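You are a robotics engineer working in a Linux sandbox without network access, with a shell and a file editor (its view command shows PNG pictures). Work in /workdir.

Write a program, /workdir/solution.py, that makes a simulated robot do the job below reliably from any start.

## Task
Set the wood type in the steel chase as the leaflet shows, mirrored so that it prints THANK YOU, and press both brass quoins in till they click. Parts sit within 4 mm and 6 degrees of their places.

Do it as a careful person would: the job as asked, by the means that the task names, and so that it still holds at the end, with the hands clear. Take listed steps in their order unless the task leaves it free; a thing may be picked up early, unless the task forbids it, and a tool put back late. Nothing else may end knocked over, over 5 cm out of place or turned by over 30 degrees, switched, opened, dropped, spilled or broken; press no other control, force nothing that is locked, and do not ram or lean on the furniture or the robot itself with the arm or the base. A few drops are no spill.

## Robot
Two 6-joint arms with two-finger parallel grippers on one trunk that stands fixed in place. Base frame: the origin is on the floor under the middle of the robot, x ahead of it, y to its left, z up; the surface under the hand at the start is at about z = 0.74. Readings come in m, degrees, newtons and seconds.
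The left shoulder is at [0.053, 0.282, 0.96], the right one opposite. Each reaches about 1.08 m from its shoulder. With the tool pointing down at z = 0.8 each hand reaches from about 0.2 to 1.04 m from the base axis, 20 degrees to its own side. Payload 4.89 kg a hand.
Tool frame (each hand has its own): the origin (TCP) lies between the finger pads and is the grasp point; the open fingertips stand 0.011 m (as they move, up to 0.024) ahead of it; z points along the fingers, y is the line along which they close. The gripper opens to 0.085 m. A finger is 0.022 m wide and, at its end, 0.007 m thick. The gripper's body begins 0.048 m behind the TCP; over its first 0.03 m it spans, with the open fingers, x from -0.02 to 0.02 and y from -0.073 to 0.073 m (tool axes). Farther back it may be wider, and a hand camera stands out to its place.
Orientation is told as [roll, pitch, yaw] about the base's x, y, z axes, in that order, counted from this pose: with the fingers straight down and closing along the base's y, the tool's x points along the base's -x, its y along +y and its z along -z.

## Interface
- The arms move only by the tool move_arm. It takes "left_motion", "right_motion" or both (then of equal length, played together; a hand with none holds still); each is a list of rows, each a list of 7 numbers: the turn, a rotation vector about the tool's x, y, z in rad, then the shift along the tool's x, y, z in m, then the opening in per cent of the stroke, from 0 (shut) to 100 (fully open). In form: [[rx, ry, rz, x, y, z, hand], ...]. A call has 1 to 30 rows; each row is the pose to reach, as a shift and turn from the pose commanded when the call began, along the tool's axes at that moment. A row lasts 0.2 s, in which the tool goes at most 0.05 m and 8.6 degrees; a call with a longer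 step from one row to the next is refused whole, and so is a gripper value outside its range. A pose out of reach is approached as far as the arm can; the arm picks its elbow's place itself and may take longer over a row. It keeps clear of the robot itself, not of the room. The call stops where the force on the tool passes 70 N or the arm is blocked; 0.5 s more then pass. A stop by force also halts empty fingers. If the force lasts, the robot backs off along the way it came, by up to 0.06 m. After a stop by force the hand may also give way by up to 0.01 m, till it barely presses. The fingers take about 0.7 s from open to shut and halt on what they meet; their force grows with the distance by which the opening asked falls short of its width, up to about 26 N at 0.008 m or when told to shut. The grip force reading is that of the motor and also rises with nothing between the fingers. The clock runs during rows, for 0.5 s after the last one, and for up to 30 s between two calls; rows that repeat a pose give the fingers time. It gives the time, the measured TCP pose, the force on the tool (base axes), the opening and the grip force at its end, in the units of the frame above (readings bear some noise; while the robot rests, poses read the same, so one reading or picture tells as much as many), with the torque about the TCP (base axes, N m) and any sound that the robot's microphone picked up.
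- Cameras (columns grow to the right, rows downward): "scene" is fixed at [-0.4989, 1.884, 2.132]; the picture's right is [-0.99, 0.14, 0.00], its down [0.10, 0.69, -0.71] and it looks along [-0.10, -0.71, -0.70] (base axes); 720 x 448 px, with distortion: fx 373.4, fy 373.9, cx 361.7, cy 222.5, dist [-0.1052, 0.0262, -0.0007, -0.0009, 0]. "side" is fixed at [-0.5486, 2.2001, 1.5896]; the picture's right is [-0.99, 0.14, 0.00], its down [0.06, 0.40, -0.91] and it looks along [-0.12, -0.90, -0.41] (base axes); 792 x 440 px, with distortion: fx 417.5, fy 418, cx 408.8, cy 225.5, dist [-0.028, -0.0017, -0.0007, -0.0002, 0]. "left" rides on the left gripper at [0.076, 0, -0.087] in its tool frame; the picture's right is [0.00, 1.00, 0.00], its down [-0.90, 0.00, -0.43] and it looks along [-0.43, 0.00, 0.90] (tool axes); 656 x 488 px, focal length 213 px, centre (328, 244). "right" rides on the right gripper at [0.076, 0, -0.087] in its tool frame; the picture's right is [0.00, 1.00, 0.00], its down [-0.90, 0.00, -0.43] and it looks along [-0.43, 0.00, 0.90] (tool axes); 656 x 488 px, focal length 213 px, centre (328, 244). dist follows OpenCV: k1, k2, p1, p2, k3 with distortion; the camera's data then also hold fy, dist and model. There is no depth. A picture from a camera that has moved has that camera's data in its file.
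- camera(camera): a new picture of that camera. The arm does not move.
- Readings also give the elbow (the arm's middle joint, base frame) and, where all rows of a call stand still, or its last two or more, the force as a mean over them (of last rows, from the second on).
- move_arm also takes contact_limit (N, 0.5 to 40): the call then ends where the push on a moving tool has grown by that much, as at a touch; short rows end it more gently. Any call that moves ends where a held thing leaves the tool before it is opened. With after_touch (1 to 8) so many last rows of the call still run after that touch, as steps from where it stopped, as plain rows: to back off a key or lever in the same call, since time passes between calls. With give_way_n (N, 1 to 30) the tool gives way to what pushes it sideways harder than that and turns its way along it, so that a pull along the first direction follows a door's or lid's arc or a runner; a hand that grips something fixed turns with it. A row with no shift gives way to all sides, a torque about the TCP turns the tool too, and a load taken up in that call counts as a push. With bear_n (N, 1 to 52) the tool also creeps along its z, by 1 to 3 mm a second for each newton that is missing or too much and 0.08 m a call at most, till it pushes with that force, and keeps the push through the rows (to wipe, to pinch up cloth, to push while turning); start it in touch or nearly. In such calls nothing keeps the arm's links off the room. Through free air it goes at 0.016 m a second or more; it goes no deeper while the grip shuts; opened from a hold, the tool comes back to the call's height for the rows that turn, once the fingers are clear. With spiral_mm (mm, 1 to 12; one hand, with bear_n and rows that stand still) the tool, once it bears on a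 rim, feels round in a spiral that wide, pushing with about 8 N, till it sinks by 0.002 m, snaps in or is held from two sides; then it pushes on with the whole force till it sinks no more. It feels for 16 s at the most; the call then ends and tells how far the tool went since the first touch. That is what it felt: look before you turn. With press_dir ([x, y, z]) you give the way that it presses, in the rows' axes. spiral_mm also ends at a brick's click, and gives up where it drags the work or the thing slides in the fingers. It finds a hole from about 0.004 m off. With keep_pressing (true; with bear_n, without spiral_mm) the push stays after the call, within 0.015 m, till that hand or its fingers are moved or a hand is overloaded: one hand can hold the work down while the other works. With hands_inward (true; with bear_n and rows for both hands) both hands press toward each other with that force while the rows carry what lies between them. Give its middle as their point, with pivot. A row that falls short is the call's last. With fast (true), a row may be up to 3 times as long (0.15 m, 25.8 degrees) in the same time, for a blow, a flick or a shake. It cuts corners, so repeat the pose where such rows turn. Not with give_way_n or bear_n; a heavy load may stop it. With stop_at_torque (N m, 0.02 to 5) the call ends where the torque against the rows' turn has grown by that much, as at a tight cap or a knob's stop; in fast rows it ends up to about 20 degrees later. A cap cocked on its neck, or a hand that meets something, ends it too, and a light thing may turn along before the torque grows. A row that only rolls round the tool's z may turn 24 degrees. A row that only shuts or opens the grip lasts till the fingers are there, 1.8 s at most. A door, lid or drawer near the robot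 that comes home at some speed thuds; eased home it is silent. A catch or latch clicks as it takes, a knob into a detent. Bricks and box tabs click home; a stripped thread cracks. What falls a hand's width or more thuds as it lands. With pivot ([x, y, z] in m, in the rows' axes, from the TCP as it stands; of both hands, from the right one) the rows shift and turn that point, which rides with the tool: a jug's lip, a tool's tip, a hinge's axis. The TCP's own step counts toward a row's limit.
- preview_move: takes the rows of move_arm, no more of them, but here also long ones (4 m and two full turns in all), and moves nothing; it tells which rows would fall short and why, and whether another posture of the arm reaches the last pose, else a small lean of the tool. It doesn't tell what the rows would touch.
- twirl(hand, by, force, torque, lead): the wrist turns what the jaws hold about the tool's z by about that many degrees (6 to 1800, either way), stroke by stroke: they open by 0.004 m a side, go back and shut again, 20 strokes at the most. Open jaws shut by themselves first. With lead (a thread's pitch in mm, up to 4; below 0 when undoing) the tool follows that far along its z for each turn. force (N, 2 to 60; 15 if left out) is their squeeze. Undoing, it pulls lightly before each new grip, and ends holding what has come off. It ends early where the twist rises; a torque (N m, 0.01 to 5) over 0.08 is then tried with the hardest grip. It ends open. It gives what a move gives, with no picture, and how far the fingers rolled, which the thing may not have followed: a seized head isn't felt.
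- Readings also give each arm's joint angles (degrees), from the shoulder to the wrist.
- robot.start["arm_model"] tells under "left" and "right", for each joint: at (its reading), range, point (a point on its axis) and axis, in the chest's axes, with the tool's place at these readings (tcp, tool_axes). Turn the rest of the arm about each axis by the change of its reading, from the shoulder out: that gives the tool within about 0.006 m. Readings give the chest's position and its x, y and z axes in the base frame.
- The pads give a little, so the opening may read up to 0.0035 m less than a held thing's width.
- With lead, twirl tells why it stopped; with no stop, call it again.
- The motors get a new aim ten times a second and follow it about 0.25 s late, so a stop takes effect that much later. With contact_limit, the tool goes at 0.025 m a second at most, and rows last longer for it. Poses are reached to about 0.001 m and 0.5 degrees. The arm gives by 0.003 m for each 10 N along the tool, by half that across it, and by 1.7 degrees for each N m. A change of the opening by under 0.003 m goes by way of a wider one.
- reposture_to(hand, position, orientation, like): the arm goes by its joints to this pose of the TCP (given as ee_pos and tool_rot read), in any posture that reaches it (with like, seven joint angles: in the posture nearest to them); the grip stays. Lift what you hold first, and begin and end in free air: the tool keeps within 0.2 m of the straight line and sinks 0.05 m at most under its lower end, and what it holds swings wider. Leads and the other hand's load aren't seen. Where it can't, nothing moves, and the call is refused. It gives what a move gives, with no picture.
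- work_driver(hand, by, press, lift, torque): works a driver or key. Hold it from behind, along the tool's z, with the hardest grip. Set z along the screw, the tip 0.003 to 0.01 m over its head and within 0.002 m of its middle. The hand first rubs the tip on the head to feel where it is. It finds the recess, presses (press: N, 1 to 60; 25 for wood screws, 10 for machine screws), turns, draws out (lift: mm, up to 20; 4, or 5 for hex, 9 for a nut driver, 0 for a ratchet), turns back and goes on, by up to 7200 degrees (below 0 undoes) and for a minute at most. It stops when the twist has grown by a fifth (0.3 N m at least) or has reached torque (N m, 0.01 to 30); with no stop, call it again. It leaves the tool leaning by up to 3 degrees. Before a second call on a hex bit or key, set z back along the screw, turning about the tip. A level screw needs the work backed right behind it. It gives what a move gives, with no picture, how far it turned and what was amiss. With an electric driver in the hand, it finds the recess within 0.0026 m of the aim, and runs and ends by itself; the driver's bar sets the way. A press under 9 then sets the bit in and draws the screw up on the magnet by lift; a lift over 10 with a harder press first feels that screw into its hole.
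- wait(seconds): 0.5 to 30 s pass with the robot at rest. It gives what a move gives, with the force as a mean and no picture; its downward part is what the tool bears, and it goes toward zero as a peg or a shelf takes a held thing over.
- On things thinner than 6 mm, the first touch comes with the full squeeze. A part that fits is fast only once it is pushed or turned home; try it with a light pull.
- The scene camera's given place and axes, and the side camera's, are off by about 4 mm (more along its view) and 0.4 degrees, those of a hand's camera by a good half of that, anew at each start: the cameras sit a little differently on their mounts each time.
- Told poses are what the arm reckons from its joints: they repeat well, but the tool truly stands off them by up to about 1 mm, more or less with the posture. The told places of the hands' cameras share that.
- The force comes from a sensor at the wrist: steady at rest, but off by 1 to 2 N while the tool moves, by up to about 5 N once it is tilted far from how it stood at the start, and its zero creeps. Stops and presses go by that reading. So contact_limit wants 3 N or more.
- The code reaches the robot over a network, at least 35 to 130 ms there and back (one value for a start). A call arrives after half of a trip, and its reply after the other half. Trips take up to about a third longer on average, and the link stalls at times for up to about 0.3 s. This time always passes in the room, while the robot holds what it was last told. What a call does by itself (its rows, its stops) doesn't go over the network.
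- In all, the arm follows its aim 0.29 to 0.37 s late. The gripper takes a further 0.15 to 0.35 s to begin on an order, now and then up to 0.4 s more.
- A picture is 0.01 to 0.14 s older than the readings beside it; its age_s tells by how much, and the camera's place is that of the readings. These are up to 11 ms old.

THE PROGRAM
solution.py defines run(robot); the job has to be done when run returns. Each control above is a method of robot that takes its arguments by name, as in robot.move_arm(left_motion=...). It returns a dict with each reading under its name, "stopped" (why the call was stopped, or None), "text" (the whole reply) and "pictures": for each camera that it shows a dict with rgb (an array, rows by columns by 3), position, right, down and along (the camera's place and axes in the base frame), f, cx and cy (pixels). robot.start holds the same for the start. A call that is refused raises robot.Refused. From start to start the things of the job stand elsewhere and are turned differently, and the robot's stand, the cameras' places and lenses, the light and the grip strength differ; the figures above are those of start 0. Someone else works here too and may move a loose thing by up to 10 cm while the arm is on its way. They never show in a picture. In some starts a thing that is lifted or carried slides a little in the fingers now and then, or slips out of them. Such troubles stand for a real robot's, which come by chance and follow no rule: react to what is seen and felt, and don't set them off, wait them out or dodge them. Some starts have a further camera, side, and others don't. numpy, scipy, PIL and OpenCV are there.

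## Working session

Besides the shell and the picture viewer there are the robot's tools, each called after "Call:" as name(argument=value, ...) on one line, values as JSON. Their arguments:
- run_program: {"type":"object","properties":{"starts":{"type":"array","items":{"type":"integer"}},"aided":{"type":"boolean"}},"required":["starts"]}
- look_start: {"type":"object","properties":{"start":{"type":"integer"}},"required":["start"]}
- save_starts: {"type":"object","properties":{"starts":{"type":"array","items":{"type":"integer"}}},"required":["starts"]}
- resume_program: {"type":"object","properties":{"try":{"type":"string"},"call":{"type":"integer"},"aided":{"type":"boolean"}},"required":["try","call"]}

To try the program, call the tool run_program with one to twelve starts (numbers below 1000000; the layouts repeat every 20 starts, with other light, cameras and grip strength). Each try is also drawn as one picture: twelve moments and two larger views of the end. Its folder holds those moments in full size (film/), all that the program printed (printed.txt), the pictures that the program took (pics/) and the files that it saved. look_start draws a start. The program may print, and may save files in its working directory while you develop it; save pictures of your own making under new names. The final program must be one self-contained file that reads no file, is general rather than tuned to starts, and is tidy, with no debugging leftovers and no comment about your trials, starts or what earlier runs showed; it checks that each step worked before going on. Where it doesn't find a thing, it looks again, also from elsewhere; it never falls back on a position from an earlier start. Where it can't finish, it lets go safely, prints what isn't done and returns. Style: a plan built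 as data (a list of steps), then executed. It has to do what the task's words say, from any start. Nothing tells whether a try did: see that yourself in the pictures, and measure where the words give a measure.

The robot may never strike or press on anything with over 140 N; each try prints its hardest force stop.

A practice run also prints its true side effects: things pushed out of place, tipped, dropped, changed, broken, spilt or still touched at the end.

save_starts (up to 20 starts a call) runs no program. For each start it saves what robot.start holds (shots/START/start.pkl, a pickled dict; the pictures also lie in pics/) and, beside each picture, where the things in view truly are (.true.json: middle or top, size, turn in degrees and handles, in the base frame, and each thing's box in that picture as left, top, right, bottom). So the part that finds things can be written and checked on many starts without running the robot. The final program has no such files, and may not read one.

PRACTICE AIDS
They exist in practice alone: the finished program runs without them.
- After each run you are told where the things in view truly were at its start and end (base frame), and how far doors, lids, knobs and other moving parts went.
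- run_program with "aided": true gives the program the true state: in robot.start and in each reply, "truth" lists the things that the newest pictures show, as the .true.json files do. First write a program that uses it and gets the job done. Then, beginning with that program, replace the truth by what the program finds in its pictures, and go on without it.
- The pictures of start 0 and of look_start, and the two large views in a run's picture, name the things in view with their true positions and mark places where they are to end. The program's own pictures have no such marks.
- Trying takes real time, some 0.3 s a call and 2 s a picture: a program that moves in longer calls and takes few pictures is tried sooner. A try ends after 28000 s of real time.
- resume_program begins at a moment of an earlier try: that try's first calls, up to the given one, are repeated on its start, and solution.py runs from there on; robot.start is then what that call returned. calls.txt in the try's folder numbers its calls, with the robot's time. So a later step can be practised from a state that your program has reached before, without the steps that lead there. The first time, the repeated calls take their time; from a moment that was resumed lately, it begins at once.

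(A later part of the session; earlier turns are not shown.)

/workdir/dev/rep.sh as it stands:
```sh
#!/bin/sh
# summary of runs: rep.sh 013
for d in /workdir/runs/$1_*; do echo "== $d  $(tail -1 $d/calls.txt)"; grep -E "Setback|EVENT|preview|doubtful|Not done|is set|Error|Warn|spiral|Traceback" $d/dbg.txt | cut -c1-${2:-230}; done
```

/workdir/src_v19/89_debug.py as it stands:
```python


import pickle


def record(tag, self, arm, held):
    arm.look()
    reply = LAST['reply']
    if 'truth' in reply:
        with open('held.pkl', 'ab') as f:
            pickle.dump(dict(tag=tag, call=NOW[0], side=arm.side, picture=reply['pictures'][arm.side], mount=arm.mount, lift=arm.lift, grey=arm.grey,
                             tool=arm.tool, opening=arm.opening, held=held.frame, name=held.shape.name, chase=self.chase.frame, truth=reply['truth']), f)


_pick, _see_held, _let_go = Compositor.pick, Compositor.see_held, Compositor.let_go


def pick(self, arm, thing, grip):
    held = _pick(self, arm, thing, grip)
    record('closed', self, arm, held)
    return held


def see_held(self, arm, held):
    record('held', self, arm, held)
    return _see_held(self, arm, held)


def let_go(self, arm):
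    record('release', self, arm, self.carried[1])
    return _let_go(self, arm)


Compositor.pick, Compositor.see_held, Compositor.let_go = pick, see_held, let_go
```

```bash
cd /workdir && cat src/80_job.py src/89_debug.py src/90_plan.py
```

```text
# ---------------------------------------------------------------- the work

BAR_TOP = 2 * BAR.half[2] - POCKET_DEPTH
TYPE_NUDGES = [(1, 0.5), (0, 1.2), (-1, -0.3), (-2, 1.8)]
QUOIN_NUDGES = [(0, 0), (1.5, 0.7), (-1.5, -0.7), (0.5, 1.4)]
PRESS_FORCES = (12, 12, 12, 25, 25, 45)


class Compositor(Bench):
    """Fetches the parts and sets them."""

    def __init__(self, robot):
        super().__init__(robot)
        self.carried = None

    # -- fetching

    def locate(self, shape):
        """A loose part of this shape; failing that, a block that has to be turned over to be read."""
        surveyed = False
        for _ in range(30):
            wanted = [thing for thing in self.loose if thing.shape is shape]
            doubtful = [thing for thing in self.loose if not thing.sure]
            unread = [thing for thing in self.loose if thing.shape is BLANK and matches(thing)]
            lying = [thing for thing in self.loose if thing.shape.glyph and not faces_up(thing)]
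            if wanted and wanted[-1].sure:
                return wanted[-1]
            if wanted:
                self.examine(wanted[-1])
            elif doubtful:
                self.examine(min(doubtful, key=lambda thing: (thing.shape is not BLANK, thing.score)))
            elif not surveyed:
                self.survey()
                surveyed = True
            elif shape.glyph and unread + lying:
                return (ranked(unread) + ranked(lying)[::-1])[0]
            else:
                break
        raise Setback(f"no loose {shape.name} is to be seen")

    def grip_fits(self, arm, grip, frame, obstacles, margin=1.5 * MM):
        tool = frame @ grip.tool
        return self.fits(arm, tool, grip_skin(grip), obstacles, margin) and arm.solve(backed_off(tool, HOVER)) is not None

    def free_places(self, arm, thing):
        """Level places on the arm's side with room all round, the nearest first."""
        grid = level_grid(self.middle[:2] + (-0.04, arm.sign * 0.15), (0.32, 0.44), 10 * MM, CHASE_Z - 2 * MM).reshape(-1, 3)
        radius = norm(thing.half[:2])
        room = Solids([part for part in self.screens(thing) if part[1][:2].min() < 0.1]).distance(grid) - radius
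        past_edge = (np.abs(apply(inverse(self.board.frame), grid))[:, :2] - BOARD.boxes[0][1][:2]).max(1)
        grid[:, 2] = np.where(past_edge < 0, BOARD_Z, TABLE_Z)
        cost = np.linalg.norm(grid - thing.place, axis=1) + 20 * np.maximum(45 * MM - room, 0)
        cost[(np.abs(past_edge) < radius + 25 * MM) | (room < 15 * MM)] = np.inf
        places = []
        while len(places) < 4 and np.isfinite(cost.min()):
            places.append(grid[cost.argmin()])
            cost[np.linalg.norm(grid - places[-1], axis=1) < 70 * MM] = np.inf
        return places

    def find_rest(self, arm, thing, grips):
        """A grip and a free place at which it sets the thing down as nearly upright as can be, or None.

        From that place the hand must be able to take the thing on.
        """
        obstacles, places = self.obstacles(thing), self.free_places(arm, thing)
        for up in sorted(FACES, key=lambda up: -uprightness(thing, up)):
            able = [grip for grip in grips if can_stand(grip, up)]
            stood = turn(turn_onto(thing.frame[:3, :3] @ up, Z)) @ thing.frame[:3, :3]
            for place, yaw in itertools.product(places, (0, 45, -45, 90, -90, 135, -135, 180) if able else ()):
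                rest = thing.at(pose(place, turn(yaw * DEG * Z) @ stood))
                rest.frame[2, 3] += place[2] - rest.corners[:, 2].min()
                grip = next((grip for grip in able if self.grip_fits(arm, grip, rest.frame, obstacles, MM)), None)
                if grip and any(self.grip_fits(arm, later, later.thing.frame, obstacles, 3 * MM) for later in onward_grips(rest)):
                    return grip, rest.frame
        return None

    def plan_pick(self, thing):
        """Arm, grip and resting pose, or None. There is no resting pose if the part can go straight to the chase."""
        obstacles, arms = self.obstacles(thing), self.arms_for(thing.place)
        for margin, arm in itertools.product((3 * MM, 1.5 * MM), arms):
            for grip in setting_grips(thing):
                if self.grip_fits(arm, grip, grip.thing.frame, obstacles, margin):
                    return arm, grip, None
        for margin, arm in itertools.product((1.5 * MM, 0), arms):
            grips = [grip for grip in moving_grips(thing) if self.grip_fits(arm, grip, thing.frame, obstacles, margin)]
            found = self.find_rest(arm, thing, grips)
            if found:
                return (arm, *found)
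        return None

    def drag(self, thing):
        """Draws a part that the fingers cannot get round into the open, with shut fingers on its top."""
        others, points = Solids(self.screens(thing)), skin(thing.boxes, 5 * MM)
        points = points[points[:, 2] > points[:, 2].min() + 4 * MM]
        shifts = [30 * MM * turn(k * 22.5 * DEG * Z)[:, 0] for k in range(16)]
        shift = max(shifts, key=lambda shift: min(others.distance(points + k * shift).min() for k in (0.3, 0.6, 1)))
        top = np.r_[thing.place[:2], thing.corners[:, 2].max() + fingertip(0)] + 0.1 * shift
        for arm, yaw in itertools.product(self.arms_for(thing.place), (0, 90, 45, -45)):
            tool = pose(top, tool_axes(yaw * DEG))
            if self.fits(arm, tool, hand_skin(0, 0), self.obstacles(thing), MM):
                self.travel(arm, backed_off(tool, 20 * MM), 0.0)
                arm.line(backed_off(tool, -4 * MM), step=3 * MM, contact_limit=4)
                arm.play([shifted(arm.tool, max(k, 0) / 12 * shift) for k in range(-3, 13)], bear_n=6)
                print('DBG dragged', shift, arm.tool[:3, 3] - top, arm.text)
                arm.line(backed_off(arm.tool, HOVER))
                thing.frame = shifted(thing.frame, shift)
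                return
        raise Setback(f"the fingers find no room at the {thing.shape.name}")

    def pick(self, arm, thing, grip):
        """Looks once more, grips the thing and lifts it."""
        tool = grip.thing.frame @ grip.tool
        views = self.views(arm, [(thing.place, 0.19 if thing.shape is BAR else 0.15, arm.lean_and_yaw(tool)[1])])
        self.travel(arm, backed_off(tool, HOVER), grip.opening, onward=[tool])
        views.append(arm.look())
        others = self.screens(thing)
        found = levelled(refit(grip.thing, views, others, sigmas=leeway((4, 4, 0.3), (2, 2, 4))), views, others)
        print('DBG pick', describe(found), ((found.place - thing.place) / MM).round(1))
        latest = fit(found, views[-1:], others, leeway(1, 1))
        print('DBG latest', round(latest.score, 2))
        if not matches(found, 0.1) or latest.score < 0.35 or norm(found.place - thing.place) > 4 * MM:
            thing.sure = False
            raise Setback(f"the {thing.shape.name} is not where it was")
        thing.frame = found.frame
        self.scan(views, thing.place, (0.12, 0.12))
        if not self.grip_fits(arm, grip, found.frame, self.obstacles(thing), -0.5 * MM):
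            raise Setback(f"something is in the way at the {thing.shape.name}")
        tool = found.frame @ grip.tool
        arm.settle(backed_off(tool, 22 * MM + grip.tool[:3, 2] @ grip.tool[:3, 3] + fingertip(grip.width)))
        thing.sure = False
        if not arm.line(tool, contact_limit=5):
            self.shunned.append((arm, tool, 8 * MM))
            raise Setback(f"the fingers met something at the {thing.shape.name}")
        arm.set_opening(0.0)
        print('DBG closed', arm.opening, grip.width, ((arm.tool - tool)[:3, 3] / MM).round(1), arm.force)
        if not -5 * MM < arm.opening - grip.width < 2 * MM:
            arm.set_opening(grip.opening)
            raise Setback(f"the fingers did not close on the {thing.shape.name} as they should")
        held = found.at(shifted(inverse(grip.tool), (inverse(arm.tool) @ tool)[:3, 3] * (1, 0, 1)))
        self.loose = [other for other in self.loose if other is not thing]
        self.carried = arm, held
        return held

    def put_down(self, arm, held, rest):
        """Lowers what the hand holds till it touches, and lets go."""
        tool = rest @ inverse(held.frame)
        self.travel(arm, shifted(tool, 12 * MM * Z), held=held)
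        arm.line(shifted(tool, -3 * MM * Z), step=3 * MM, contact_limit=4)
        self.let_go(arm)
        self.loose.append(Thing(held.shape, rest, held.stretch))

    def let_go(self, arm):
        arm.set_opening(arm.opening + 10 * MM)
        self.carried = None
        arm.line(backed_off(arm.tool, HOVER), step=15 * MM)

    def fetch(self, shape):
        """Takes a part up in its setting grip, after standing it upright in the open if need be."""
        cramped = False
        for _ in range(10):
            thing = self.locate(shape)
            plan = self.plan_pick(thing)
            if plan is None:
                thing.sure = False
                if cramped:
                    self.drag(thing)
                cramped = True
                continue
            arm, grip, rest = plan
            print('DBG plan', describe(thing), arm.side, grip.tool.round(3).tolist(), grip.opening, None if rest is None else rest.round(3).tolist())
            try:
                held = self.pick(arm, thing, grip)
            except OutOfReach:
                continue
            if rest is None:
                return arm, held
            self.put_down(arm, held, rest)
        raise Setback(f"the {shape.name} will not stand upright")

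    # -- setting

    def see_held(self, arm, held):
        """Fits the held part and the chase to one picture, so that the camera's errors cancel."""
        view = arm.look()
        found = fit(held.at(arm.tool @ held.frame), [view], [], leeway(1, (0.1, 0.2, 0.2)), (5, 4, 3, 2, 1.5),
                    arm.tool[:3, :3], held=True)
        print('DBG held', arm.opening, round(found.score, 2), (((inverse(arm.tool) @ found.frame) - held.frame)[:3, 3] / MM).round(2))
        if arm.opening < 2 * held.half[1] - 6 * MM or found.score < 0.35:
            raise Setback(f"the {held.shape.name} is not in the fingers as it was")
        held.frame = inverse(arm.tool) @ found.frame
        self.see_chase([view], found.boxes)

    def tool_for(self, held, x, y, foot):
        """The tool pose that holds a part upright with its foot at this place of the chase."""
        return self.chase.frame @ pose((x, y, foot + held.half[2])) @ inverse(held.frame)

    def foot_of(self, arm, held):
        """The height of a held part's foot over the chase's rim."""
        return (inverse(self.chase.frame) @ arm.tool @ held.frame)[2, 3] - held.half[2]

    def lower_bar(self, arm, held, slot):
        self.travel(arm, self.tool_for(held, 0, 0, 22 * MM), held=held)
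        arm.line(self.tool_for(held, 0, 0, 4 * MM), contact_limit=5)
        self.see_held(arm, held)
        arm.settle(self.tool_for(held, 0, 0, 3 * MM))
        print('DBG bar at', (inverse(self.chase.frame) @ arm.tool @ held.frame).round(4).tolist())
        arm.line(self.tool_for(held, 0, 0, -12 * MM), step=2 * MM, contact_limit=5)
        foot = self.foot_of(arm, held)
        print('DBG bar foot', foot, arm.text)
        if foot > -MM:
            arm.play([arm.tool] * 3, bear_n=10, spiral_mm=2)
            print('DBG spiral', arm.text)
        elif foot > -7 * MM:
            arm.play([arm.tool] * 8, bear_n=8)
            print('DBG borne', (inverse(self.chase.frame) @ arm.tool @ held.frame)[2, 3] - held.half[2], arm.text)

    def carry_round(self, arm, held, slot):
        """Brings a part to the outer side of its row without passing over set type, on which it might fall."""
        along, outward, _ = apply(inverse(self.chase.frame), arm.tool[:3, 3]) * (1, slot.row, 1)
        if len(self.form) < 2 or (abs(along) < 87 * MM and abs(outward) < 58 * MM):
            return
        end, side = np.copysign(110 * MM, along), 75 * MM
        stops = [(end, -side, outward < -45 * MM and abs(along) < 100 * MM), (end, side, outward < 45 * MM),
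                 (slot.x, side, True)]
        for x, y, needed in stops:
            if needed:
                with suppress(OutOfReach):
                    self.travel(arm, self.tool_for(held, x, slot.row * y, 23 * MM), held=held)

    def lower_type(self, arm, held, slot):
        """Lowers type or a quoin beside its place, brings it to the bar, down and along the row."""
        row = [part.place[0] - part.half[0] for other, part in self.form.items() if other.row == slot.row]
        beside, outer = min(slot.x, min(row, default=1) - held.half[0]) - 3 * MM, slot.row * (ROW_Y + 1.5 * MM)
        self.carry_round(arm, held, slot)
        self.travel(arm, self.tool_for(held, beside, outer, 23 * MM), held=held)
        self.see_held(arm, held)
        arm.settle(self.tool_for(held, beside, outer, 17 * MM))
        if not arm.line(self.tool_for(held, beside, outer, 3 * MM), contact_limit=5):
            raise Setback(f"the {held.shape.name} met something over its slot")
        tips = apply(inverse(held.frame), fingertip(2 * held.half[1]) * Z)[2] + held.half[2]
        deepest = BAR_TOP + MM - tips
        entry, nudges = (slot.x, QUOIN_NUDGES) if slot.shape is QUOIN else (beside, TYPE_NUDGES)
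        for along, inward in nudges:
            x, y = entry + along * MM, slot.row * (ROW_Y - inward * MM)
            arm.settle(self.tool_for(held, x, y, 3 * MM))
            arm.line(self.tool_for(held, x, y, deepest), step=2 * MM, contact_limit=5)
            foot = self.foot_of(arm, held)
            print('DBG lowered', ((inverse(self.chase.frame) @ arm.tool @ held.frame)[:3, 3] / MM).round(1), round(foot / MM, 1), round(deepest / MM, 1), arm.stopped, arm.force)
            if foot < -1.5 * MM:
                arm.settle(self.tool_for(held, slot.x, y, max(deepest, foot + MM * bool(arm.stopped))))
                print('DBG slid', ((inverse(self.chase.frame) @ arm.tool @ held.frame)[:3, 3] / MM).round(1), slot.x, arm.force)
                return
        raise Setback(f"the {held.shape.name} does not go into its slot")

    def adopt(self, slot):
        """Takes a part that was thought loose, but stands in this slot, into the form."""
        for thing in self.loose:
            for axes in HALF_TURNS[:2 if thing.shape.either_way else 1]:
                part = thing.at(inverse(self.chase.frame) @ thing.frame).turned(axes)
                if thing.shape is slot.shape and slot not in self.form and is_seated(part, slot):
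                    self.form[slot] = part
                    self.loose = [other for other in self.loose if other is not thing]

    def set_part(self, slot):
        self.adopt(slot)
        if slot in self.form:
            return
        arm, held = self.fetch(slot.shape)
        (self.lower_bar if slot.shape is BAR else self.lower_type)(arm, held, slot)
        self.let_go(arm)
        self.form[slot] = held.at(seat_of(slot))
        aim = apply(self.chase.frame, seat_of(slot)[:3, 3] * 0.6), 0.17, arm.lean_and_yaw(arm.tool)[1]
        self.check_form([arm.look()] + self.views(arm, [aim]))

    @property
    def latched(self):
        """How many quoins hold. A quoin snaps as it takes and pops if it lets go."""
        return sum(arm.sounds["snap"] - arm.sounds["pop"] for arm in self.arms)

    def press(self, slot, force):
        """Presses a quoin down with shut fingers."""
        arm, quoin = next(iter(self.out), self.arms[0]), self.form[slot]
        top = apply(self.chase.frame, quoin.place + quoin.half[2] * Z - 2 * MM * X)
        tool = pose(top + fingertip(0) * Z, tool_axes(heading(self.chase.frame) + np.pi / 2))
        self.travel(arm, backed_off(tool, 20 * MM), 0.0)
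        arm.press(tool, force)
        arm.line(backed_off(arm.tool, 30 * MM), step=10 * MM)

    def lock(self, *slots):
        """Presses these quoins in turn, harder if need be, till all of them hold."""
        for force, slot in itertools.product(PRESS_FORCES, slots):
            if self.latched < len(slots):
                self.press(slot, force)
        if self.latched < len(slots):
            raise Setback("a quoin does not click home")

    def proofread(self):
        self.check_form(self.form_views())

    def withdraw(self):
        for arm in list(self.out):
            self.park(arm)

    # -- after a setback

    def free_the_hands(self):
        """Sets down what is still held and raises the hands. Gives the place where a part was left or lost."""
        place = None
        if self.carried is not None:
            arm, held = self.carried
            thing = held.at(arm.tool @ held.frame)
            grip = Grip(thing, inverse(held.frame), arm.opening, arm.opening + 10 * MM)
            found = arm.opening > 10 * MM and self.find_rest(arm, thing, [grip])
            if found:
                self.put_down(arm, held, found[1])
            else:
                if arm.opening > 10 * MM:
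                    arm.line(shifted(arm.tool, (TABLE_Z - thing.corners[:, 2].min()) * Z), step=4 * MM, contact_limit=4)
                self.let_go(arm)
            place = found[1][:3, 3] if found else thing.place
        for arm in self.out:
            if arm.tool[2, 3] < HEADROOM + fingertip(0) + 5 * MM:
                arm.line(backed_off(arm.tool, HOVER), step=15 * MM)
        return place

    def recover(self, afresh):
        """Frees the hands and looks again at what may have changed; afresh, at all loose parts."""
        place = self.free_the_hands()
        if self.board is None:
            return
        if place is not None:
            self.loose.append(Thing(BLANK, pose((*place[:2], CHASE_Z))))
            self.examine(self.loose[-1])
        try:
            self.see_chase(self.form_views((0,)))
        except Setback:
            self.find_the_chase()
            self.see_chase(self.form_views())
        if afresh:
            self.survey()


CHAOS = 0.4
import random
_follow, _init = Arm.follow, Compositor.__init__


def init(self, robot):
    _init(self, robot)
    LAST['c'] = self
    LAST['drops'] = Counter()
    random.seed(str(robot.start['left_ee_pos']) + str(robot.start['right_ee_pos']))


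def follow(self, way, opening=None):
    c = LAST['c']
    if c.carried and c.carried[0] is self and len(way) > 3 and LAST['drops'][len(c.form)] < 2 and random.random() < CHAOS:
        LAST['drops'][len(c.form)] += 1
        k = random.randrange(1, len(way) - 1)
        _follow(self, way[:k], opening)
        self.play(way[k:k + 3], 60 * MM)
        self.set_opening(0.0)
        print('DBG EVENT chaos drop', c.carried[1].shape.name, self.tool[:3, 3])
        raise Setback('chaos')
    return _follow(self, way, opening)


Arm.follow, Compositor.__init__ = follow, init


import pickle
_scan, _vinit = Bench.scan, View.__init__


def vinit(self, picture, arm):
    _vinit(self, picture, arm)
    self.opening, self.truth = arm.opening, LAST['reply'].get('truth')


def scan(self, views, *args):
    pack = lambda t: (t.shape.name, t.frame, t.stretch, t.score, t.sure)
    with open('scans.pkl', 'ab') as f:
        pickle.dump(dict(call=NOW[0], views=[(v.arm.side, v.told, v.opening) for v in views], args=args, truth=[v.truth for v in views],
                         arms={a.side: (a.camera_shift, a.mount, a.grey) for a in self.arms}, loose=[pack(t) for t in self.loose],
                         form=[((s.shape.name, s.row, s.x), pack(t)) for s, t in self.form.items()], chase=self.chase.frame, board=self.board.frame), f)
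    return _scan(self, views, *args)


Bench.scan, View.__init__ = scan, vinit


# ---------------------------------------------------------------- the plan

Step = namedtuple("Step", "what action slots", defaults=[()])
TYPE_SLOTS = row_of_slots(FAR, "THANK") + row_of_slots(NEAR, ["flower", "Y", "O", "U", "flower"])
FAR_QUOIN, NEAR_QUOIN = quoin_slot(FAR), quoin_slot(NEAR)
PLAN = [
    Step("find the chase", Compositor.get_bearings),
    Step("find the parts", Compositor.survey),
    Step("lay the spacing bar", Compositor.set_part, (Slot(BAR, 0, 0.0),)),
    *(Step(f"set the {slot.shape.name}", Compositor.set_part, (slot,)) for slot in TYPE_SLOTS),
    Step("proofread the type", Compositor.proofread),
    Step("put in the far quoin", Compositor.set_part, (FAR_QUOIN,)),
    Step("press the far quoin", Compositor.lock, (FAR_QUOIN,)),
    Step("put in the near quoin", Compositor.set_part, (NEAR_QUOIN,)),
    Step("press the near quoin", Compositor.lock, (NEAR_QUOIN, FAR_QUOIN)),
    Step("proofread the locked form", Compositor.proofread),
    Step("make sure that both quoins still hold", Compositor.lock, (NEAR_QUOIN, FAR_QUOIN)),
    Step("take the hands away", Compositor.withdraw),
]
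TRIES = 6


def run(robot):
    robot = Counted(robot)  # DBG
    compositor = Compositor(robot)
    setbacks, index = Counter(), 0
    while index < len(PLAN) and setbacks[index] < TRIES:
        step = PLAN[index]
        print('DBG STEP', step.what)
        try:
            step.action(compositor, *step.slots)
            index += 1
        except (Setback, robot.Refused) as setback:
            print(f"Setback at '{step.what}': {setback}")
            setbacks[index] += 1
            with suppress(Setback, robot.Refused):
                compositor.recover(afresh=setbacks[index] % 3 == 0)
        empty = [k for k, step in enumerate(PLAN) if any(slot not in compositor.form for slot in step.slots)]
        index = min([index] + empty)
    if index == len(PLAN):
        print("THANK YOU is set and both quoins have clicked.")
        return
    for action in (compositor.free_the_hands, compositor.withdraw):
        with suppress(Setback, robot.Refused):
            action()
    print("Not done: " + "; ".join(step.what for step in PLAN[index:-1]))
```

```bash
cd /workdir && sh dev/rep.sh 025 170 | grep -v "left the tool" | head -220
```

```text
== /workdir/runs/025_start11  881 1030.1 s move_arm
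[129 147] DBG EVENT chaos drop bar [0.539 0.051 0.826]
[129 147] Setback at 'lay the spacing bar': chaos
[187 223] DBG EVENT chaos drop T [ 0.491 -0.015  0.825]
[187 223] Setback at 'set the T': chaos
[573 641] DBG EVENT chaos drop U [0.463 0.07  0.826]
[573 641] Setback at 'set the U': chaos
[612 691] DBG EVENT chaos drop U [0.465 0.07  0.826]
[612 691] Setback at 'set the U': chaos
[678 773] DBG EVENT chaos drop flower [ 0.659 -0.05   0.794]
[678 773] Setback at 'set the flower': chaos
[817 948] DBG EVENT right [0.565 0.113 0.8  ] 0.0 t: 947.7 | heard: snap | stopped in row 8 (right hand): the force on the tool changed by as much as was asked; the comma
[868 1010] DBG EVENT left [0.511 0.113 0.799] 0.0 t: 1010.5 | heard: snap | stopped in row 7 (left hand): the force on the tool changed by as much as was asked; the comma
[881 1030] THANK YOU is set and both quoins have clicked.
== /workdir/runs/025_start12  1459 1794.7 s move_arm
[151 166] DBG EVENT chaos drop T [ 0.571 -0.043  0.825]
[151 166] Setback at 'set the T': chaos
[183 205] DBG EVENT chaos drop T [ 0.631 -0.027  0.825]
[183 205] Setback at 'set the T': chaos
[475 532] DBG EVENT chaos drop U [ 0.485 -0.132  0.825]
[475 532] Setback at 'set the U': chaos
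[506 570] DBG EVENT chaos drop U [ 0.464 -0.11   0.825]
[506 570] Setback at 'set the U': chaos
[570 637] DBG EVENT chaos drop flower [0.463 0.046 0.826]
[570 637] Setback at 'set the flower': chaos
[644 741] DBG EVENT chaos drop flower [0.453 0.033 0.826]
[644 741] Setback at 'set the flower': chaos
[922 1094] DBG preview [[0.566, -0.16, 0.809, 0.373], [-0.092, -0.987, -0.131, 0.051], [0.819, -0.0, -0.574, 0.765], [0.0, 0.0, 0.0, 1.0]] left hand would fall short: row
[1130 1350] DBG EVENT chaos drop quoin [0.549 0.195 0.827]
[1130 1350] Setback at 'put in the far quoin': chaos
[1194 1440] DBG EVENT chaos drop quoin [0.519 0.17  0.824]
[1194 1440] Setback at 'put in the far quoin': chaos
[1278 1552] DBG EVENT left [0.565 0.062 0.8  ] 0.0 t: 1551.5 | heard: snap | stopped in row 8 (left hand): the force on the tool changed by as much as was asked; the comm
[1298 1578] DBG EVENT chaos drop quoin [0.464 0.066 0.827]
[1298 1578] Setback at 'put in the near quoin': chaos
[1347 1642] DBG EVENT chaos drop quoin [0.398 0.02  0.781]
[1347 1642] Setback at 'put in the near quoin': chaos
[1446 1775] DBG EVENT left [0.511 0.062 0.8  ] 0.0 t: 1775.1 | heard: snap | stopped in row 8 (left hand): the force on the tool changed by as much as was asked; the comm
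[1459 1795] THANK YOU is set and both quoins have clicked.
== /workdir/runs/025_start14  1013 1205.8 s move_arm
[130 133] DBG EVENT chaos drop bar [0.62  0.121 0.826]
[130 133] Setback at 'lay the spacing bar': chaos
[230 259] DBG EVENT chaos drop H [0.464 0.011 0.826]
[230 259] Setback at 'set the H': chaos
[267 301] DBG EVENT chaos drop H [ 0.614 -0.133  0.827]
[267 301] Setback at 'set the H': chaos
[402 467] DBG EVENT chaos drop N [0.614 0.012 0.825]
[402 467] Setback at 'set the N': chaos
[511 596] DBG EVENT chaos drop flower [ 0.433 -0.134  0.826]
[511 596] Setback at 'set the flower': chaos
[580 676] DBG EVENT chaos drop Y [ 0.465 -0.134  0.825]
[580 676] Setback at 'set the Y': chaos
[675 789] DBG EVENT chaos drop O [ 0.464 -0.108  0.826]
[675 789] Setback at 'set the O': chaos
[824 960] DBG EVENT chaos drop quoin [ 0.464 -0.2    0.827]
[824 960] Setback at 'put in the far quoin': chaos
[890 1044] DBG EVENT chaos drop quoin [ 0.597 -0.211  0.826]
[890 1044] Setback at 'put in the far quoin': chaos
[946 1115] DBG EVENT right [ 0.566 -0.036  0.8  ] 0.0 t: 1115.2 | heard: snap | stopped in row 8 (right hand): the force on the tool changed by as much as was asked; the 
[1000 1186] DBG EVENT left [ 0.512 -0.038  0.799] 0.0 t: 1186.3 | heard: snap | stopped in row 7 (left hand): the force on the tool changed by as much as was asked; the c
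[1013 1206] THANK YOU is set and both quoins have clicked.
== /workdir/runs/025_start15  1185 1396.4 s move_arm
[154 164] DBG EVENT chaos drop T [ 0.619 -0.149  0.794]
[154 164] Setback at 'set the T': chaos
[208 237] DBG EVENT chaos drop T [ 0.566 -0.052  0.826]
[208 237] Setback at 'set the T': chaos
[602 724] DBG EVENT chaos drop N [ 0.452 -0.097  0.826]
[602 724] Setback at 'set the N': chaos
[625 750] Setback at 'set the N': the N is not where it was
[691 824] DBG EVENT chaos drop K [0.646 0.225 0.826]
[691 824] Setback at 'set the K': chaos
[726 874] DBG EVENT chaos drop K [0.615 0.05  0.826]
[726 874] Setback at 'set the K': chaos
[848 1010] DBG EVENT chaos drop Y [0.463 0.111 0.825]
[848 1010] Setback at 'set the Y': chaos
[973 1144] DBG EVENT chaos drop flower [ 0.464 -0.107  0.826]
[973 1144] Setback at 'set the flower': chaos
[1005 1178] DBG EVENT chaos drop flower [0.464 0.046 0.827]
[1005 1178] Setback at 'set the flower': chaos
[1137 1338] DBG EVENT right [0.565 0.064 0.8  ] 0.0 t: 1338.3 | heard: snap | stopped in row 7 (right hand): the force on the tool changed by as much as was asked; the co
[1172 1378] DBG EVENT left [0.512 0.063 0.8  ] 0.0 t: 1377.7 | heard: snap | stopped in row 7 (left hand): the force on the tool changed by as much as was asked; the comm
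[1185 1396] THANK YOU is set and both quoins have clicked.
== /workdir/runs/025_start16  982 1217.0 s move_arm
[280 314] DBG EVENT chaos drop K [0.614 0.041 0.825]
[280 314] Setback at 'set the K': chaos
[313 355] DBG EVENT chaos drop K [0.614 0.042 0.825]
[313 355] Setback at 'set the K': chaos
[409 475] DBG EVENT chaos drop flower [ 0.501 -0.194  0.826]
[409 475] Setback at 'set the flower': chaos
[493 591] DBG EVENT chaos drop flower [ 0.463 -0.107  0.825]
[493 591] Setback at 'set the flower': chaos
[707 841] DBG EVENT chaos drop quoin [0.614 0.032 0.828]
[707 841] Setback at 'put in the far quoin': chaos
[757 915] DBG EVENT chaos drop quoin [ 0.632 -0.069  0.825]
[757 915] Setback at 'put in the far quoin': chaos
[871 1070] DBG EVENT right [0.565 0.063 0.799] 0.0 t: 1070.2 | heard: snap | stopped in row 7 (right hand): the force on the tool changed by as much as was asked; the com
[904 1118] DBG EVENT chaos drop quoin [0.463 0.101 0.826]
[904 1118] Setback at 'put in the near quoin': chaos
[969 1197] DBG EVENT left [0.513 0.062 0.799] 0.0 t: 1197.0 | heard: snap | stopped in row 8 (left hand): the force on the tool changed by as much as was asked; the comma
[982 1217] THANK YOU is set and both quoins have clicked.
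== /workdir/runs/025_start19  1089 1245.3 s move_arm
[128 132] DBG EVENT chaos drop bar [0.596 0.015 0.825]
[128 132] Setback at 'lay the spacing bar': chaos
[164 176] DBG EVENT chaos drop bar [ 0.538 -0.002  0.816]
[164 176] Setback at 'lay the spacing bar': chaos
[204 230] DBG EVENT left [ 0.539 -0.     0.788] 0.022 t: 229.6 | the left tool went since the first touch: [-0.0003, 0.0004, -0.0085] | stopped in row 3 (left hand): it s
[204 230] DBG spiral t: 229.6 | the left tool went since the first touch: [-0.0003, 0.0004, -0.0085] | stopped in row 3 (left hand): it sank and bears again, or is held f
[312 349] DBG EVENT chaos drop A [ 0.608 -0.11   0.825]
[312 349] Setback at 'set the A': chaos
[368 414] DBG EVENT chaos drop N [ 0.632 -0.151  0.825]
[368 414] Setback at 'set the N': chaos
[403 454] DBG EVENT chaos drop N [0.616 0.017 0.825]
[403 454] Setback at 'set the N': chaos
[566 642] DBG EVENT chaos drop Y [ 0.464 -0.036  0.85 ]
[566 642] Setback at 'set the Y': chaos
[660 747] DBG EVENT chaos drop U [0.471 0.098 0.825]
[660 747] Setback at 'set the U': chaos
[695 791] DBG EVENT chaos drop U [0.399 0.099 0.785]
[695 791] Setback at 'set the U': chaos
[734 840] Setback at 'set the U': the fingers find no room at the U
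[839 944] DBG EVENT chaos drop flower [ 0.542 -0.235  0.825]
[839 944] Setback at 'set the flower': chaos
[873 988] DBG EVENT chaos drop flower [ 0.54  -0.23   0.826]
[873 988] Setback at 'set the flower': chaos
[988 1115] DBG EVENT left [0.565 0.061 0.799] 0.0 t: 1115.4 | heard: snap | stopped in row 7 (left hand): the force on the tool changed by as much as was asked; the comma
[1018 1152] DBG EVENT chaos drop quoin [0.637 0.21  0.787]
[1018 1152] Setback at 'put in the near quoin': chaos
[1076 1226] DBG EVENT left [0.513 0.062 0.799] 0.0 t: 1226.3 | heard: snap | stopped in row 7 (left hand): the force on the tool changed by as much as was asked; the comm
[1089 1245] THANK YOU is set and both quoins have clicked.
```

```bash
cd /workdir && awk '/^\[69[0-9] /,/^\[790 /' runs/025_start19/dbg.txt | cut -c1-260 | head -60; echo; grep "DBG floor" runs/025_*/dbg.txt | cut -c1-120
```

```text
[691 786] DBG closed 0.0244 0.024799997403506836 [-0.6  0.4 -0.8] [-0.1  0.1  0.8]
[695 791] DBG EVENT chaos drop U [0.399 0.099 0.785]
[695 791] Setback at 'set the U': chaos
[715 813] DBG found U      [404.5  90.1 750.1] yaw   38.5 up [0. 0. 1.] s 0.77 True [0.413 0.081 0.746]
[718 818] DBG chase chase  [538.6  -1.  765. ] yaw  -89.9 up [0. 0. 1.] s 0.77 False
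[718 818] DBG STEP set the U
[734 840] DBG found U      [404.5  90.1 750.2] yaw   38.9 up [ 0. -0.  1.] s 0.70 True [0.41  0.08  0.746]
[734 840] Setback at 'set the U': the fingers find no room at the U
[739 851] DBG chase chase  [538.6  -0.8 765.1] yaw  -90.0 up [0. 0. 1.] s 0.75 False
[795 891] DBG found U      [404.8  90.  750. ] yaw   39.1 up [0. 0. 1.] s 0.80 True [0.407 0.087 0.756]
[795 891] DBG found E      [ 659.1 -226.5  758.9] yaw   86.6 up [-0. -0.  1.] s 0.77 True [ 0.661 -0.227  0.756]
[795 891] DBG found flower [ 572.2 -283.2  759. ] yaw  170.0 up [-0.  0.  1.] s 0.85 True [ 0.573 -0.281  0.756]
[795 891] DBG found L      [578.  224.1 759.1] yaw  -85.9 up [0. 0. 1.] s 0.81 True [0.579 0.225 0.756]
[795 891] DBG found quoin  [723.5 195.2 759.5] yaw  153.4 up [-0. -0.  1.] s 0.70 False [0.725 0.193 0.756]
[795 891] DBG found quoin  [536.3 263.2 759.4] yaw   95.1 up [ 0. -0.  1.] s 0.67 False [0.537 0.263 0.756]
[795 891] DBG STEP set the U
[795 891] DBG plan U      [404.8  90.  750. ] yaw   39.1 up [0. 0. 1.] s 0.80 True left [[-1.0, 0.0, -0.0, -0.001], [0.0, 1.0, -0.0, 0.0], [0.0, 0.0, -1.0, 0.027], [0.0, 0.0, 0.0, 1.0]] 0.04200000914392284 None
[803 903] DBG pick U      [404.7  89.9 750. ] yaw   38.5 up [ 0. -0.  1.] s 0.87 True [-0.1 -0.  -0. ]
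[803 903] DBG latest 0.8
[806 908] DBG closed 0.03 0.030000009143922837 [-0.2  0.3  0.6] [-0.2  0.   0.6]
[811 914] DBG held 0.03 0.62 [-0.71 -0.46 -0.42]
[811 914] DBG chase chase  [538.8  -0.3 765.1] yaw  -89.5 up [0. 0. 1.] s 0.67 False
[816 920] DBG lowered [-20.7 -26.3   5.5] -4.5 -4.6 None [-0.4 -0.4  0.3]
[817 921] DBG slid [-18.5 -26.5   5.5] -0.019 [-0.1 -0.2 -0.1]
[823 926] DBG chase chase  [538.4  -0.6 765.1] yaw  -89.9 up [0. 0. 1.] s 0.74 False
DBG form T [-0.3  0.   0. ] 0.86 0.89; DBG form H [ 1.2  0.2 -0. ] 0.7 0.76; DBG form A [-0.2 -0.1 -0. ] 0.85 0.85; DBG form N [ 0.  -0.1 -0. ] 0.83 0.84; DBG form K [-0.9 -0.1 -0.1] 0.85 0.85; DBG form flower [-0.3  0.4  0. ] 0.86 0.89; DBG form Y [-0.5  0.3 
[823 926] DBG STEP set the flower
[823 926] DBG plan flower [ 572.2 -283.2  759. ] yaw  170.0 up [-0.  0.  1.] s 0.85 True right [[-1.0, 0.0, -0.0, -0.003], [0.0, 1.0, -0.0, 0.0], [0.0, 0.0, -1.0, 0.027], [0.0, 0.0, 0.0, 1.0]] 0.04200000242067322 None
[831 934] DBG pick flower [ 572.7 -283.   759. ] yaw  -10.0 up [ 0. -0.  1.] s 0.88 True [0.5 0.1 0. ]
[831 934] DBG latest 0.87
[835 940] DBG closed 0.03 0.03000000242067322 [-0.  -0.3 -0.7] [ 0.2 -0.3  1.3]
[839 944] DBG EVENT chaos drop flower [ 0.542 -0.235  0.825]
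[839 944] Setback at 'set the flower': chaos
[856 964] DBG found flower [ 568.1 -276.7  759.2] yaw  166.5 up [-0. -0.  1.] s 0.82 True [ 0.569 -0.277  0.756]
[859 970] DBG chase chase  [540.   -1.3 765.1] yaw  -90.0 up [0. 0. 1.] s 0.79 False
[859 970] DBG STEP set the flower
[859 970] DBG plan flower [ 568.1 -276.7  759.2] yaw  166.5 up [-0. -0.  1.] s 0.82 True right [[-1.0, 0.0, -0.0, -0.003], [0.0, 1.0, -0.0, 0.0], [0.0, 0.0, -1.0, 0.027], [0.0, 0.0, 0.0, 1.0]] 0.041999977810814375 None
[866 978] DBG pick flower [ 568.1 -276.5  759. ] yaw  166.4 up [0. 0. 1.] s 0.89 True [ 0.   0.2 -0.1]
[866 978] DBG latest 0.88
[869 982] DBG closed 0.03 0.029999977810814375 [-0.6  0.1  0.7] [0.1 0.4 0.7]
[873 988] DBG EVENT chaos drop flower [ 0.54  -0.23   0.826]
[873 988] Setback at 'set the flower': chaos
[891 1012] DBG found flower [ 544.  -235.   759.1] yaw  -75.7 up [-0.  0.  1.] s 0.82 True [ 0.544 -0.235  0.761]
[894 1017] DBG chase chase  [540.   -1.6 765.1] yaw  -90.1 up [0. 0. 1.] s 0.69 False
[894 1017] DBG STEP set the flower
[894 1017] DBG plan flower [ 544.  -235.   759.1] yaw  -75.7 up [-0.  0.  1.] s 0.82 True right [[-1.0, 0.0, -0.0, -0.003], [0.0, 1.0, -0.0, 0.0], [0.0, 0.0, -1.0, 0.027], [0.0, 0.0, 0.0, 1.0]] 0.041999960026941306 None
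[900 1022] DBG pick flower [ 543.9 -235.   759. ] yaw  -75.5 up [0. 0. 1.] s 0.88 True [-0.1 -0.  -0.1]
[900 1022] DBG latest 0.84
[903 1026] DBG closed 0.03 0.029999960026941306 [ 0.5 -0.2 -0.3] [0.4 0.4 0.9]
[910 1031] DBG held 0.03 0.6 [ 0.13 -0.51  0.43]
[910 1031] DBG chase chase  [539.8  -0.5 765.1] yaw  -90.1 up [0. 0. 1.] s 0.73 False
[917 1038] DBG lowered [-43.6 -25.9   5.7] -4.3 -4.7 None [-2.6  0.2  1.5]
[918 1039] DBG slid [-41.9 -25.7   5.4] -0.041999999999999996 [-2.3  1.7  0.7]
[924 1044] DBG chase chase  [539.8  -1.4 764.8] yaw  -90.1 up [0. 0. 1.] s 0.64 False
DBG form T [-0.6  0.   0. ] 0.87 0.88; DBG form H [-0.7  0.1 -0. ] 0.85 0.85; DBG form A [-0.4 -0.2 -0. ] 0.85 0.84; DBG form N [ 0.  -0.2  0. ] 0.85 0.85; DBG form K [-0.8 -0.2 -0. ] 0.8 0.82; DBG form flower [-0.3  0.6  0. ] 0.88 0.88; DBG form Y [-0.7  0.5 
[924 1044] DBG STEP proofread the type
[933 1053] DBG chase chase  [540.   -1.3 764.7] yaw  -90.1 up [0. 0. 1.] s 0.68 False
DBG form T [-0.7  0.2 -0.1] 0.86 0.87; DBG form H [-0.6  0.2  0. ] 0.81 0.82; DBG form A [-0.2 -0.1 -0.1] 0.8 0.81; DBG form N [ 0.  -0.2 -0.1] 0.8 0.8; DBG form K [-0.9 -0.4  0. ] 0.82 0.81; DBG form flower [-0.5  0.8  0.1] 0.84 0.86; DBG form Y [-0.4  0.5 -0
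[933 1053] DBG STEP put in the far quoin
[951 1076] DBG found quoin  [536.2 263.4 759.5] yaw   95.6 up [0. 0. 1.] s 0.61 False [0.536 0.263 0.761]

runs/025_start11/dbg.txt:[38 41] DBG floor left 0.0005167807552994841 t: 41.2
runs/025_start11/dbg.txt:[74 83] DBG floor right 0.0007167807552994621 t: 82.9
runs/025_start12/dbg.txt:[39 39] DBG floor left 0.0005167807552994841 t: 39.3
runs/025_start12/dbg.txt:[75 79] DBG floor right 0.000816780755299451 t: 79.1
runs/025_start14/dbg.txt:[40 40] DBG floor left 0.0006167807552994731 t: 39.5
runs/025_start14/dbg.txt:[76 78] DBG floor right 0.0002167807552994061 t: 78.5
runs/025_start15/dbg.txt:[38 35] DBG floor left 0.0007167807552994621 t: 35.3
runs/025_start15/dbg.txt:[74 73] DBG floor right 1.678075529942813e-05 t: 72.9
runs/025_start16/dbg.txt:[39 38] DBG floor left 0.0003167807552993951 t: 38.4
runs/025_start16/dbg.txt:[76 81] DBG floor right 0.0003167807552993951 t: 80.9
runs/025_start19/dbg.txt:[38 38] DBG floor left 0.0007167807552994621 t: 38.2
runs/025_start19/dbg.txt:[75 77] DBG floor right 0.0003167807552993951 t: 76.6
```

```bash
cd /workdir && awk '/^\[64[0-9] /,/^\[1130 /' runs/025_start12/dbg.txt | grep -v "DBG chase\|DBG latest" | cut -c1-230 | head -110; cat runs/025_start12/printed.txt | tail -40 | cut -c1-250
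```

```text
[640 733] DBG closed 0.03 0.02999999145256235 [-0.5  0.3  0.2] [-0.1 -0.2  0.1]
[644 741] DBG EVENT chaos drop flower [0.453 0.033 0.826]
[644 741] Setback at 'set the flower': chaos
[664 767] DBG found unread [389.5  47.9 753.1] yaw   80.8 up [-0.  0.  1.] s 0.81 False [0.39  0.048 0.751]
[667 773] DBG STEP set the flower
[779 922] DBG found unread [389.8  47.9 753.1] yaw   -9.0 up [0. 0. 1.] s 0.81 False [0.389 0.048 0.746]
[795 946] DBG found quoin  [453.6 316.9 750.5] yaw  104.6 up [0. 0. 1.] s 0.73 False [0.456 0.317 0.746]
[813 971] DBG found quoin  [ 702.3 -118.8  759.4] yaw -145.6 up [ 0. -0.  1.] s 0.77 False [ 0.704 -0.121  0.761]
[869 1011] DBG found unread [389.3  48.  752.8] yaw   -9.5 up [0. 0. 1.] s 0.82 False [0.388 0.048 0.756]
[869 1011] DBG found E      [ 657.9 -224.9  759.1] yaw   86.2 up [-0. -0.  1.] s 0.85 True [ 0.658 -0.226  0.756]
[869 1011] DBG found L      [577.9 225.5 759.2] yaw  -85.2 up [ 0. -0.  1.] s 0.86 True [0.578 0.226 0.756]
[869 1011] DBG found quoin  [453.  316.9 750.6] yaw  104.8 up [0. 0. 1.] s 0.82 False [0.452 0.316 0.756]
[869 1011] DBG found quoin  [ 701.9 -118.9  759.4] yaw -144.7 up [-0.  0.  1.] s 0.85 False [ 0.704 -0.12   0.756]
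[881 1030] DBG found unread [389.8  47.9 752.7] yaw   -9.2 up [0. 0. 1.] s 0.87 False [0.389 0.048 0.746]
[897 1054] DBG found quoin  [453.7 316.8 750.5] yaw  104.5 up [-0.  0.  1.] s 0.74 False [0.455 0.317 0.746]
[915 1079] DBG found quoin  [ 702.1 -118.6  759.4] yaw -145.4 up [ 0. -0.  1.] s 0.80 False [ 0.704 -0.121  0.761]
[915 1079] DBG plan unread [389.8  47.9 752.7] yaw   -9.2 up [0. 0. 1.] s 0.87 True left [[0.574, 0.0, 0.819, -0.017], [0.0, -1.0, 0.0, 0.0], [0.819, 0.0, -0.574, 0.012], [0.0, 0.0, 0.0, 1.0]] 0.042125919641854914 [[-0.0, -0.585, 
[922 1094] DBG preview [[0.566, -0.16, 0.809, 0.373], [-0.092, -0.987, -0.131, 0.051], [0.819, -0.0, -0.574, 0.765], [0.0, 0.0, 0.0, 1.0]] left hand would fall short: row 10, 11 (row 10: the arm would meet the robot's body; short 
[978 1136] DBG found unread [389.3  48.  753.3] yaw   81.2 up [-0. -0.  1.] s 0.80 False [0.39  0.05  0.756]
[978 1136] DBG found E      [ 658.  -224.9  759.1] yaw   86.0 up [-0. -0.  1.] s 0.85 True [ 0.656 -0.224  0.756]
[978 1136] DBG found L      [578.2 225.2 759.2] yaw  -84.9 up [0. 0. 1.] s 0.84 True [0.58  0.226 0.756]
[978 1136] DBG found quoin  [453.1 317.  750.5] yaw  105.3 up [0. 0. 1.] s 0.80 False [0.454 0.318 0.756]
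[978 1136] DBG found quoin  [ 702.  -119.1  759.5] yaw -145.6 up [-0.  0.  1.] s 0.78 False [ 0.702 -0.118  0.756]
[992 1157] DBG found unread [389.6  48.1 752.8] yaw   80.5 up [ 0. -0.  1.] s 0.81 False [0.389 0.048 0.746]
[1010 1182] DBG found quoin  [ 702.2 -118.8  759.4] yaw -145.9 up [-0. -0.  1.] s 0.74 False [ 0.704 -0.121  0.761]
[1028 1208] DBG found quoin  [453.4 316.7 750.5] yaw  104.3 up [-0.  0.  1.] s 0.75 False [0.455 0.317 0.746]
[1028 1208] DBG plan unread [389.6  48.1 752.8] yaw   80.5 up [ 0. -0.  1.] s 0.81 True left [[0.819, 0.0, -0.574, 0.012], [0.0, -1.0, 0.0, 0.0], [-0.574, 0.0, -0.819, 0.017], [0.0, 0.0, 0.0, 1.0]] 0.03237470796209073 [[0.0, -0.98
[1035 1221] DBG pick unread [389.6  48.2 753.4] yaw   80.6 up [-0. -0.  1.] s 0.87 True [-0.   0.1  0.6]
[1038 1226] DBG closed 0.0205 0.020374707962090725 [ 0.1 -0.4  0.9] [-0.6  0.3  2.3]
[1055 1248] DBG found flower [388.1  50.  755. ] yaw  170.6 up [ 0.  1. -0.] s 0.87 False [0.388 0.05  0.746]
[1055 1248] DBG plan flower [388.1  50.  755. ] yaw  170.6 up [ 0.  1. -0.] s 0.87 True left [[0.0, 1.0, 0.0, 0.0], [0.819, 0.0, -0.574, 0.012], [-0.574, 0.0, -0.819, 0.019], [0.0, 0.0, 0.0, 1.0]] 0.032699995453000674 [[-0.987, -0
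[1061 1256] DBG pick flower [388.   49.6 755. ] yaw  170.4 up [ 0.  1. -0.] s 0.86 True [-0.1 -0.4 -0. ]
[1064 1261] DBG closed 0.0205 0.020699995453000677 [-0.7  0.3  0.3] [-0.4  0.7 -1.6]
[1082 1289] DBG found flower [387.9  50.1 750.1] yaw  170.9 up [-0.  0.  1.] s 0.87 True [0.388 0.052 0.746]
[1082 1289] DBG plan flower [387.9  50.1 750.1] yaw  170.9 up [-0.  0.  1.] s 0.87 True left [[-1.0, 0.0, -0.0, -0.003], [0.0, 1.0, -0.0, 0.0], [0.0, 0.0, -1.0, 0.027], [0.0, 0.0, 0.0, 1.0]] 0.041999998610845225 None
[1089 1301] DBG pick flower [387.8  49.9 750. ] yaw  170.8 up [ 0. -0.  1.] s 0.89 True [-0.1 -0.2 -0.1]
[1092 1305] DBG closed 0.03 0.029999998610845225 [-0.1 -0.2  0.9] [-0.6 -0.5  1. ]
[1097 1311] DBG held 0.03 0.72 [ 0.11 -0.5  -0.35]
[1101 1316] DBG lowered [-43.5 -25.9   4.7] -5.3 -5.1 None [-1.1  0.8 -0.3]
[1102 1317] DBG slid [-41.5 -26.2   4.6] -0.041999999999999996 [-1.1  0.1  0. ]
DBG form T [-0.7 -0.2  0. ] 0.88 0.88; DBG form H [-0.1 -0.1  0. ] 0.87 0.87; DBG form A [-0.2  0.  -0. ] 0.91 0.89; DBG form N [-0.7  0.   0. ] 0.85 0.81; DBG form K [-2.3  0.2 -0.1] 0.85 0.83; DBG form flower [-0.5  0.5  0. ] 0.
[1108 1323] DBG STEP proofread the type
DBG form T [-0.  -0.3 -0.2] 0.8 0.92; DBG form H [ 0.2 -0.2 -0.2] 0.84 0.91; DBG form A [-0.1  0.1 -0.2] 0.83 0.91; DBG form N [-0.8 -0.2 -0.2] 0.75 0.84; DBG form K [-2.7  0.4 -0.2] 0.81 0.86; DBG form flower [-0.   0.6 -0.2] 0.8
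[1117 1332] DBG STEP put in the far quoin
[1117 1332] DBG plan quoin  [453.4 316.7 750.5] yaw  104.3 up [-0.  0.  1.] s 0.75 True left [[-1.0, 0.0, -0.0, -0.005], [0.0, 1.0, -0.0, 0.0], [0.0, 0.0, -1.0, 0.028], [0.0, 0.0, 0.0, 1.0]] 0.041999994748069674 None
[1123 1338] DBG pick quoin  [453.6 317.  750.5] yaw  104.7 up [0. 0. 1.] s 0.77 True [0.2 0.3 0. ]
[1126 1343] DBG closed 0.03 0.029999994748069674 [-0.3  0.3  0.9] [-0.5  0.1  0.3]
[1130 1350] DBG EVENT chaos drop quoin [0.549 0.195 0.827]
Setback at 'set the T': chaos
Setback at 'set the T': chaos
Setback at 'set the U': chaos
Setback at 'set the U': chaos
Setback at 'set the flower': chaos
Setback at 'set the flower': chaos
Setback at 'put in the far quoin': chaos
Setback at 'put in the far quoin': chaos
Setback at 'put in the near quoin': chaos
Setback at 'put in the near quoin': chaos
THANK YOU is set and both quoins have clicked.
```

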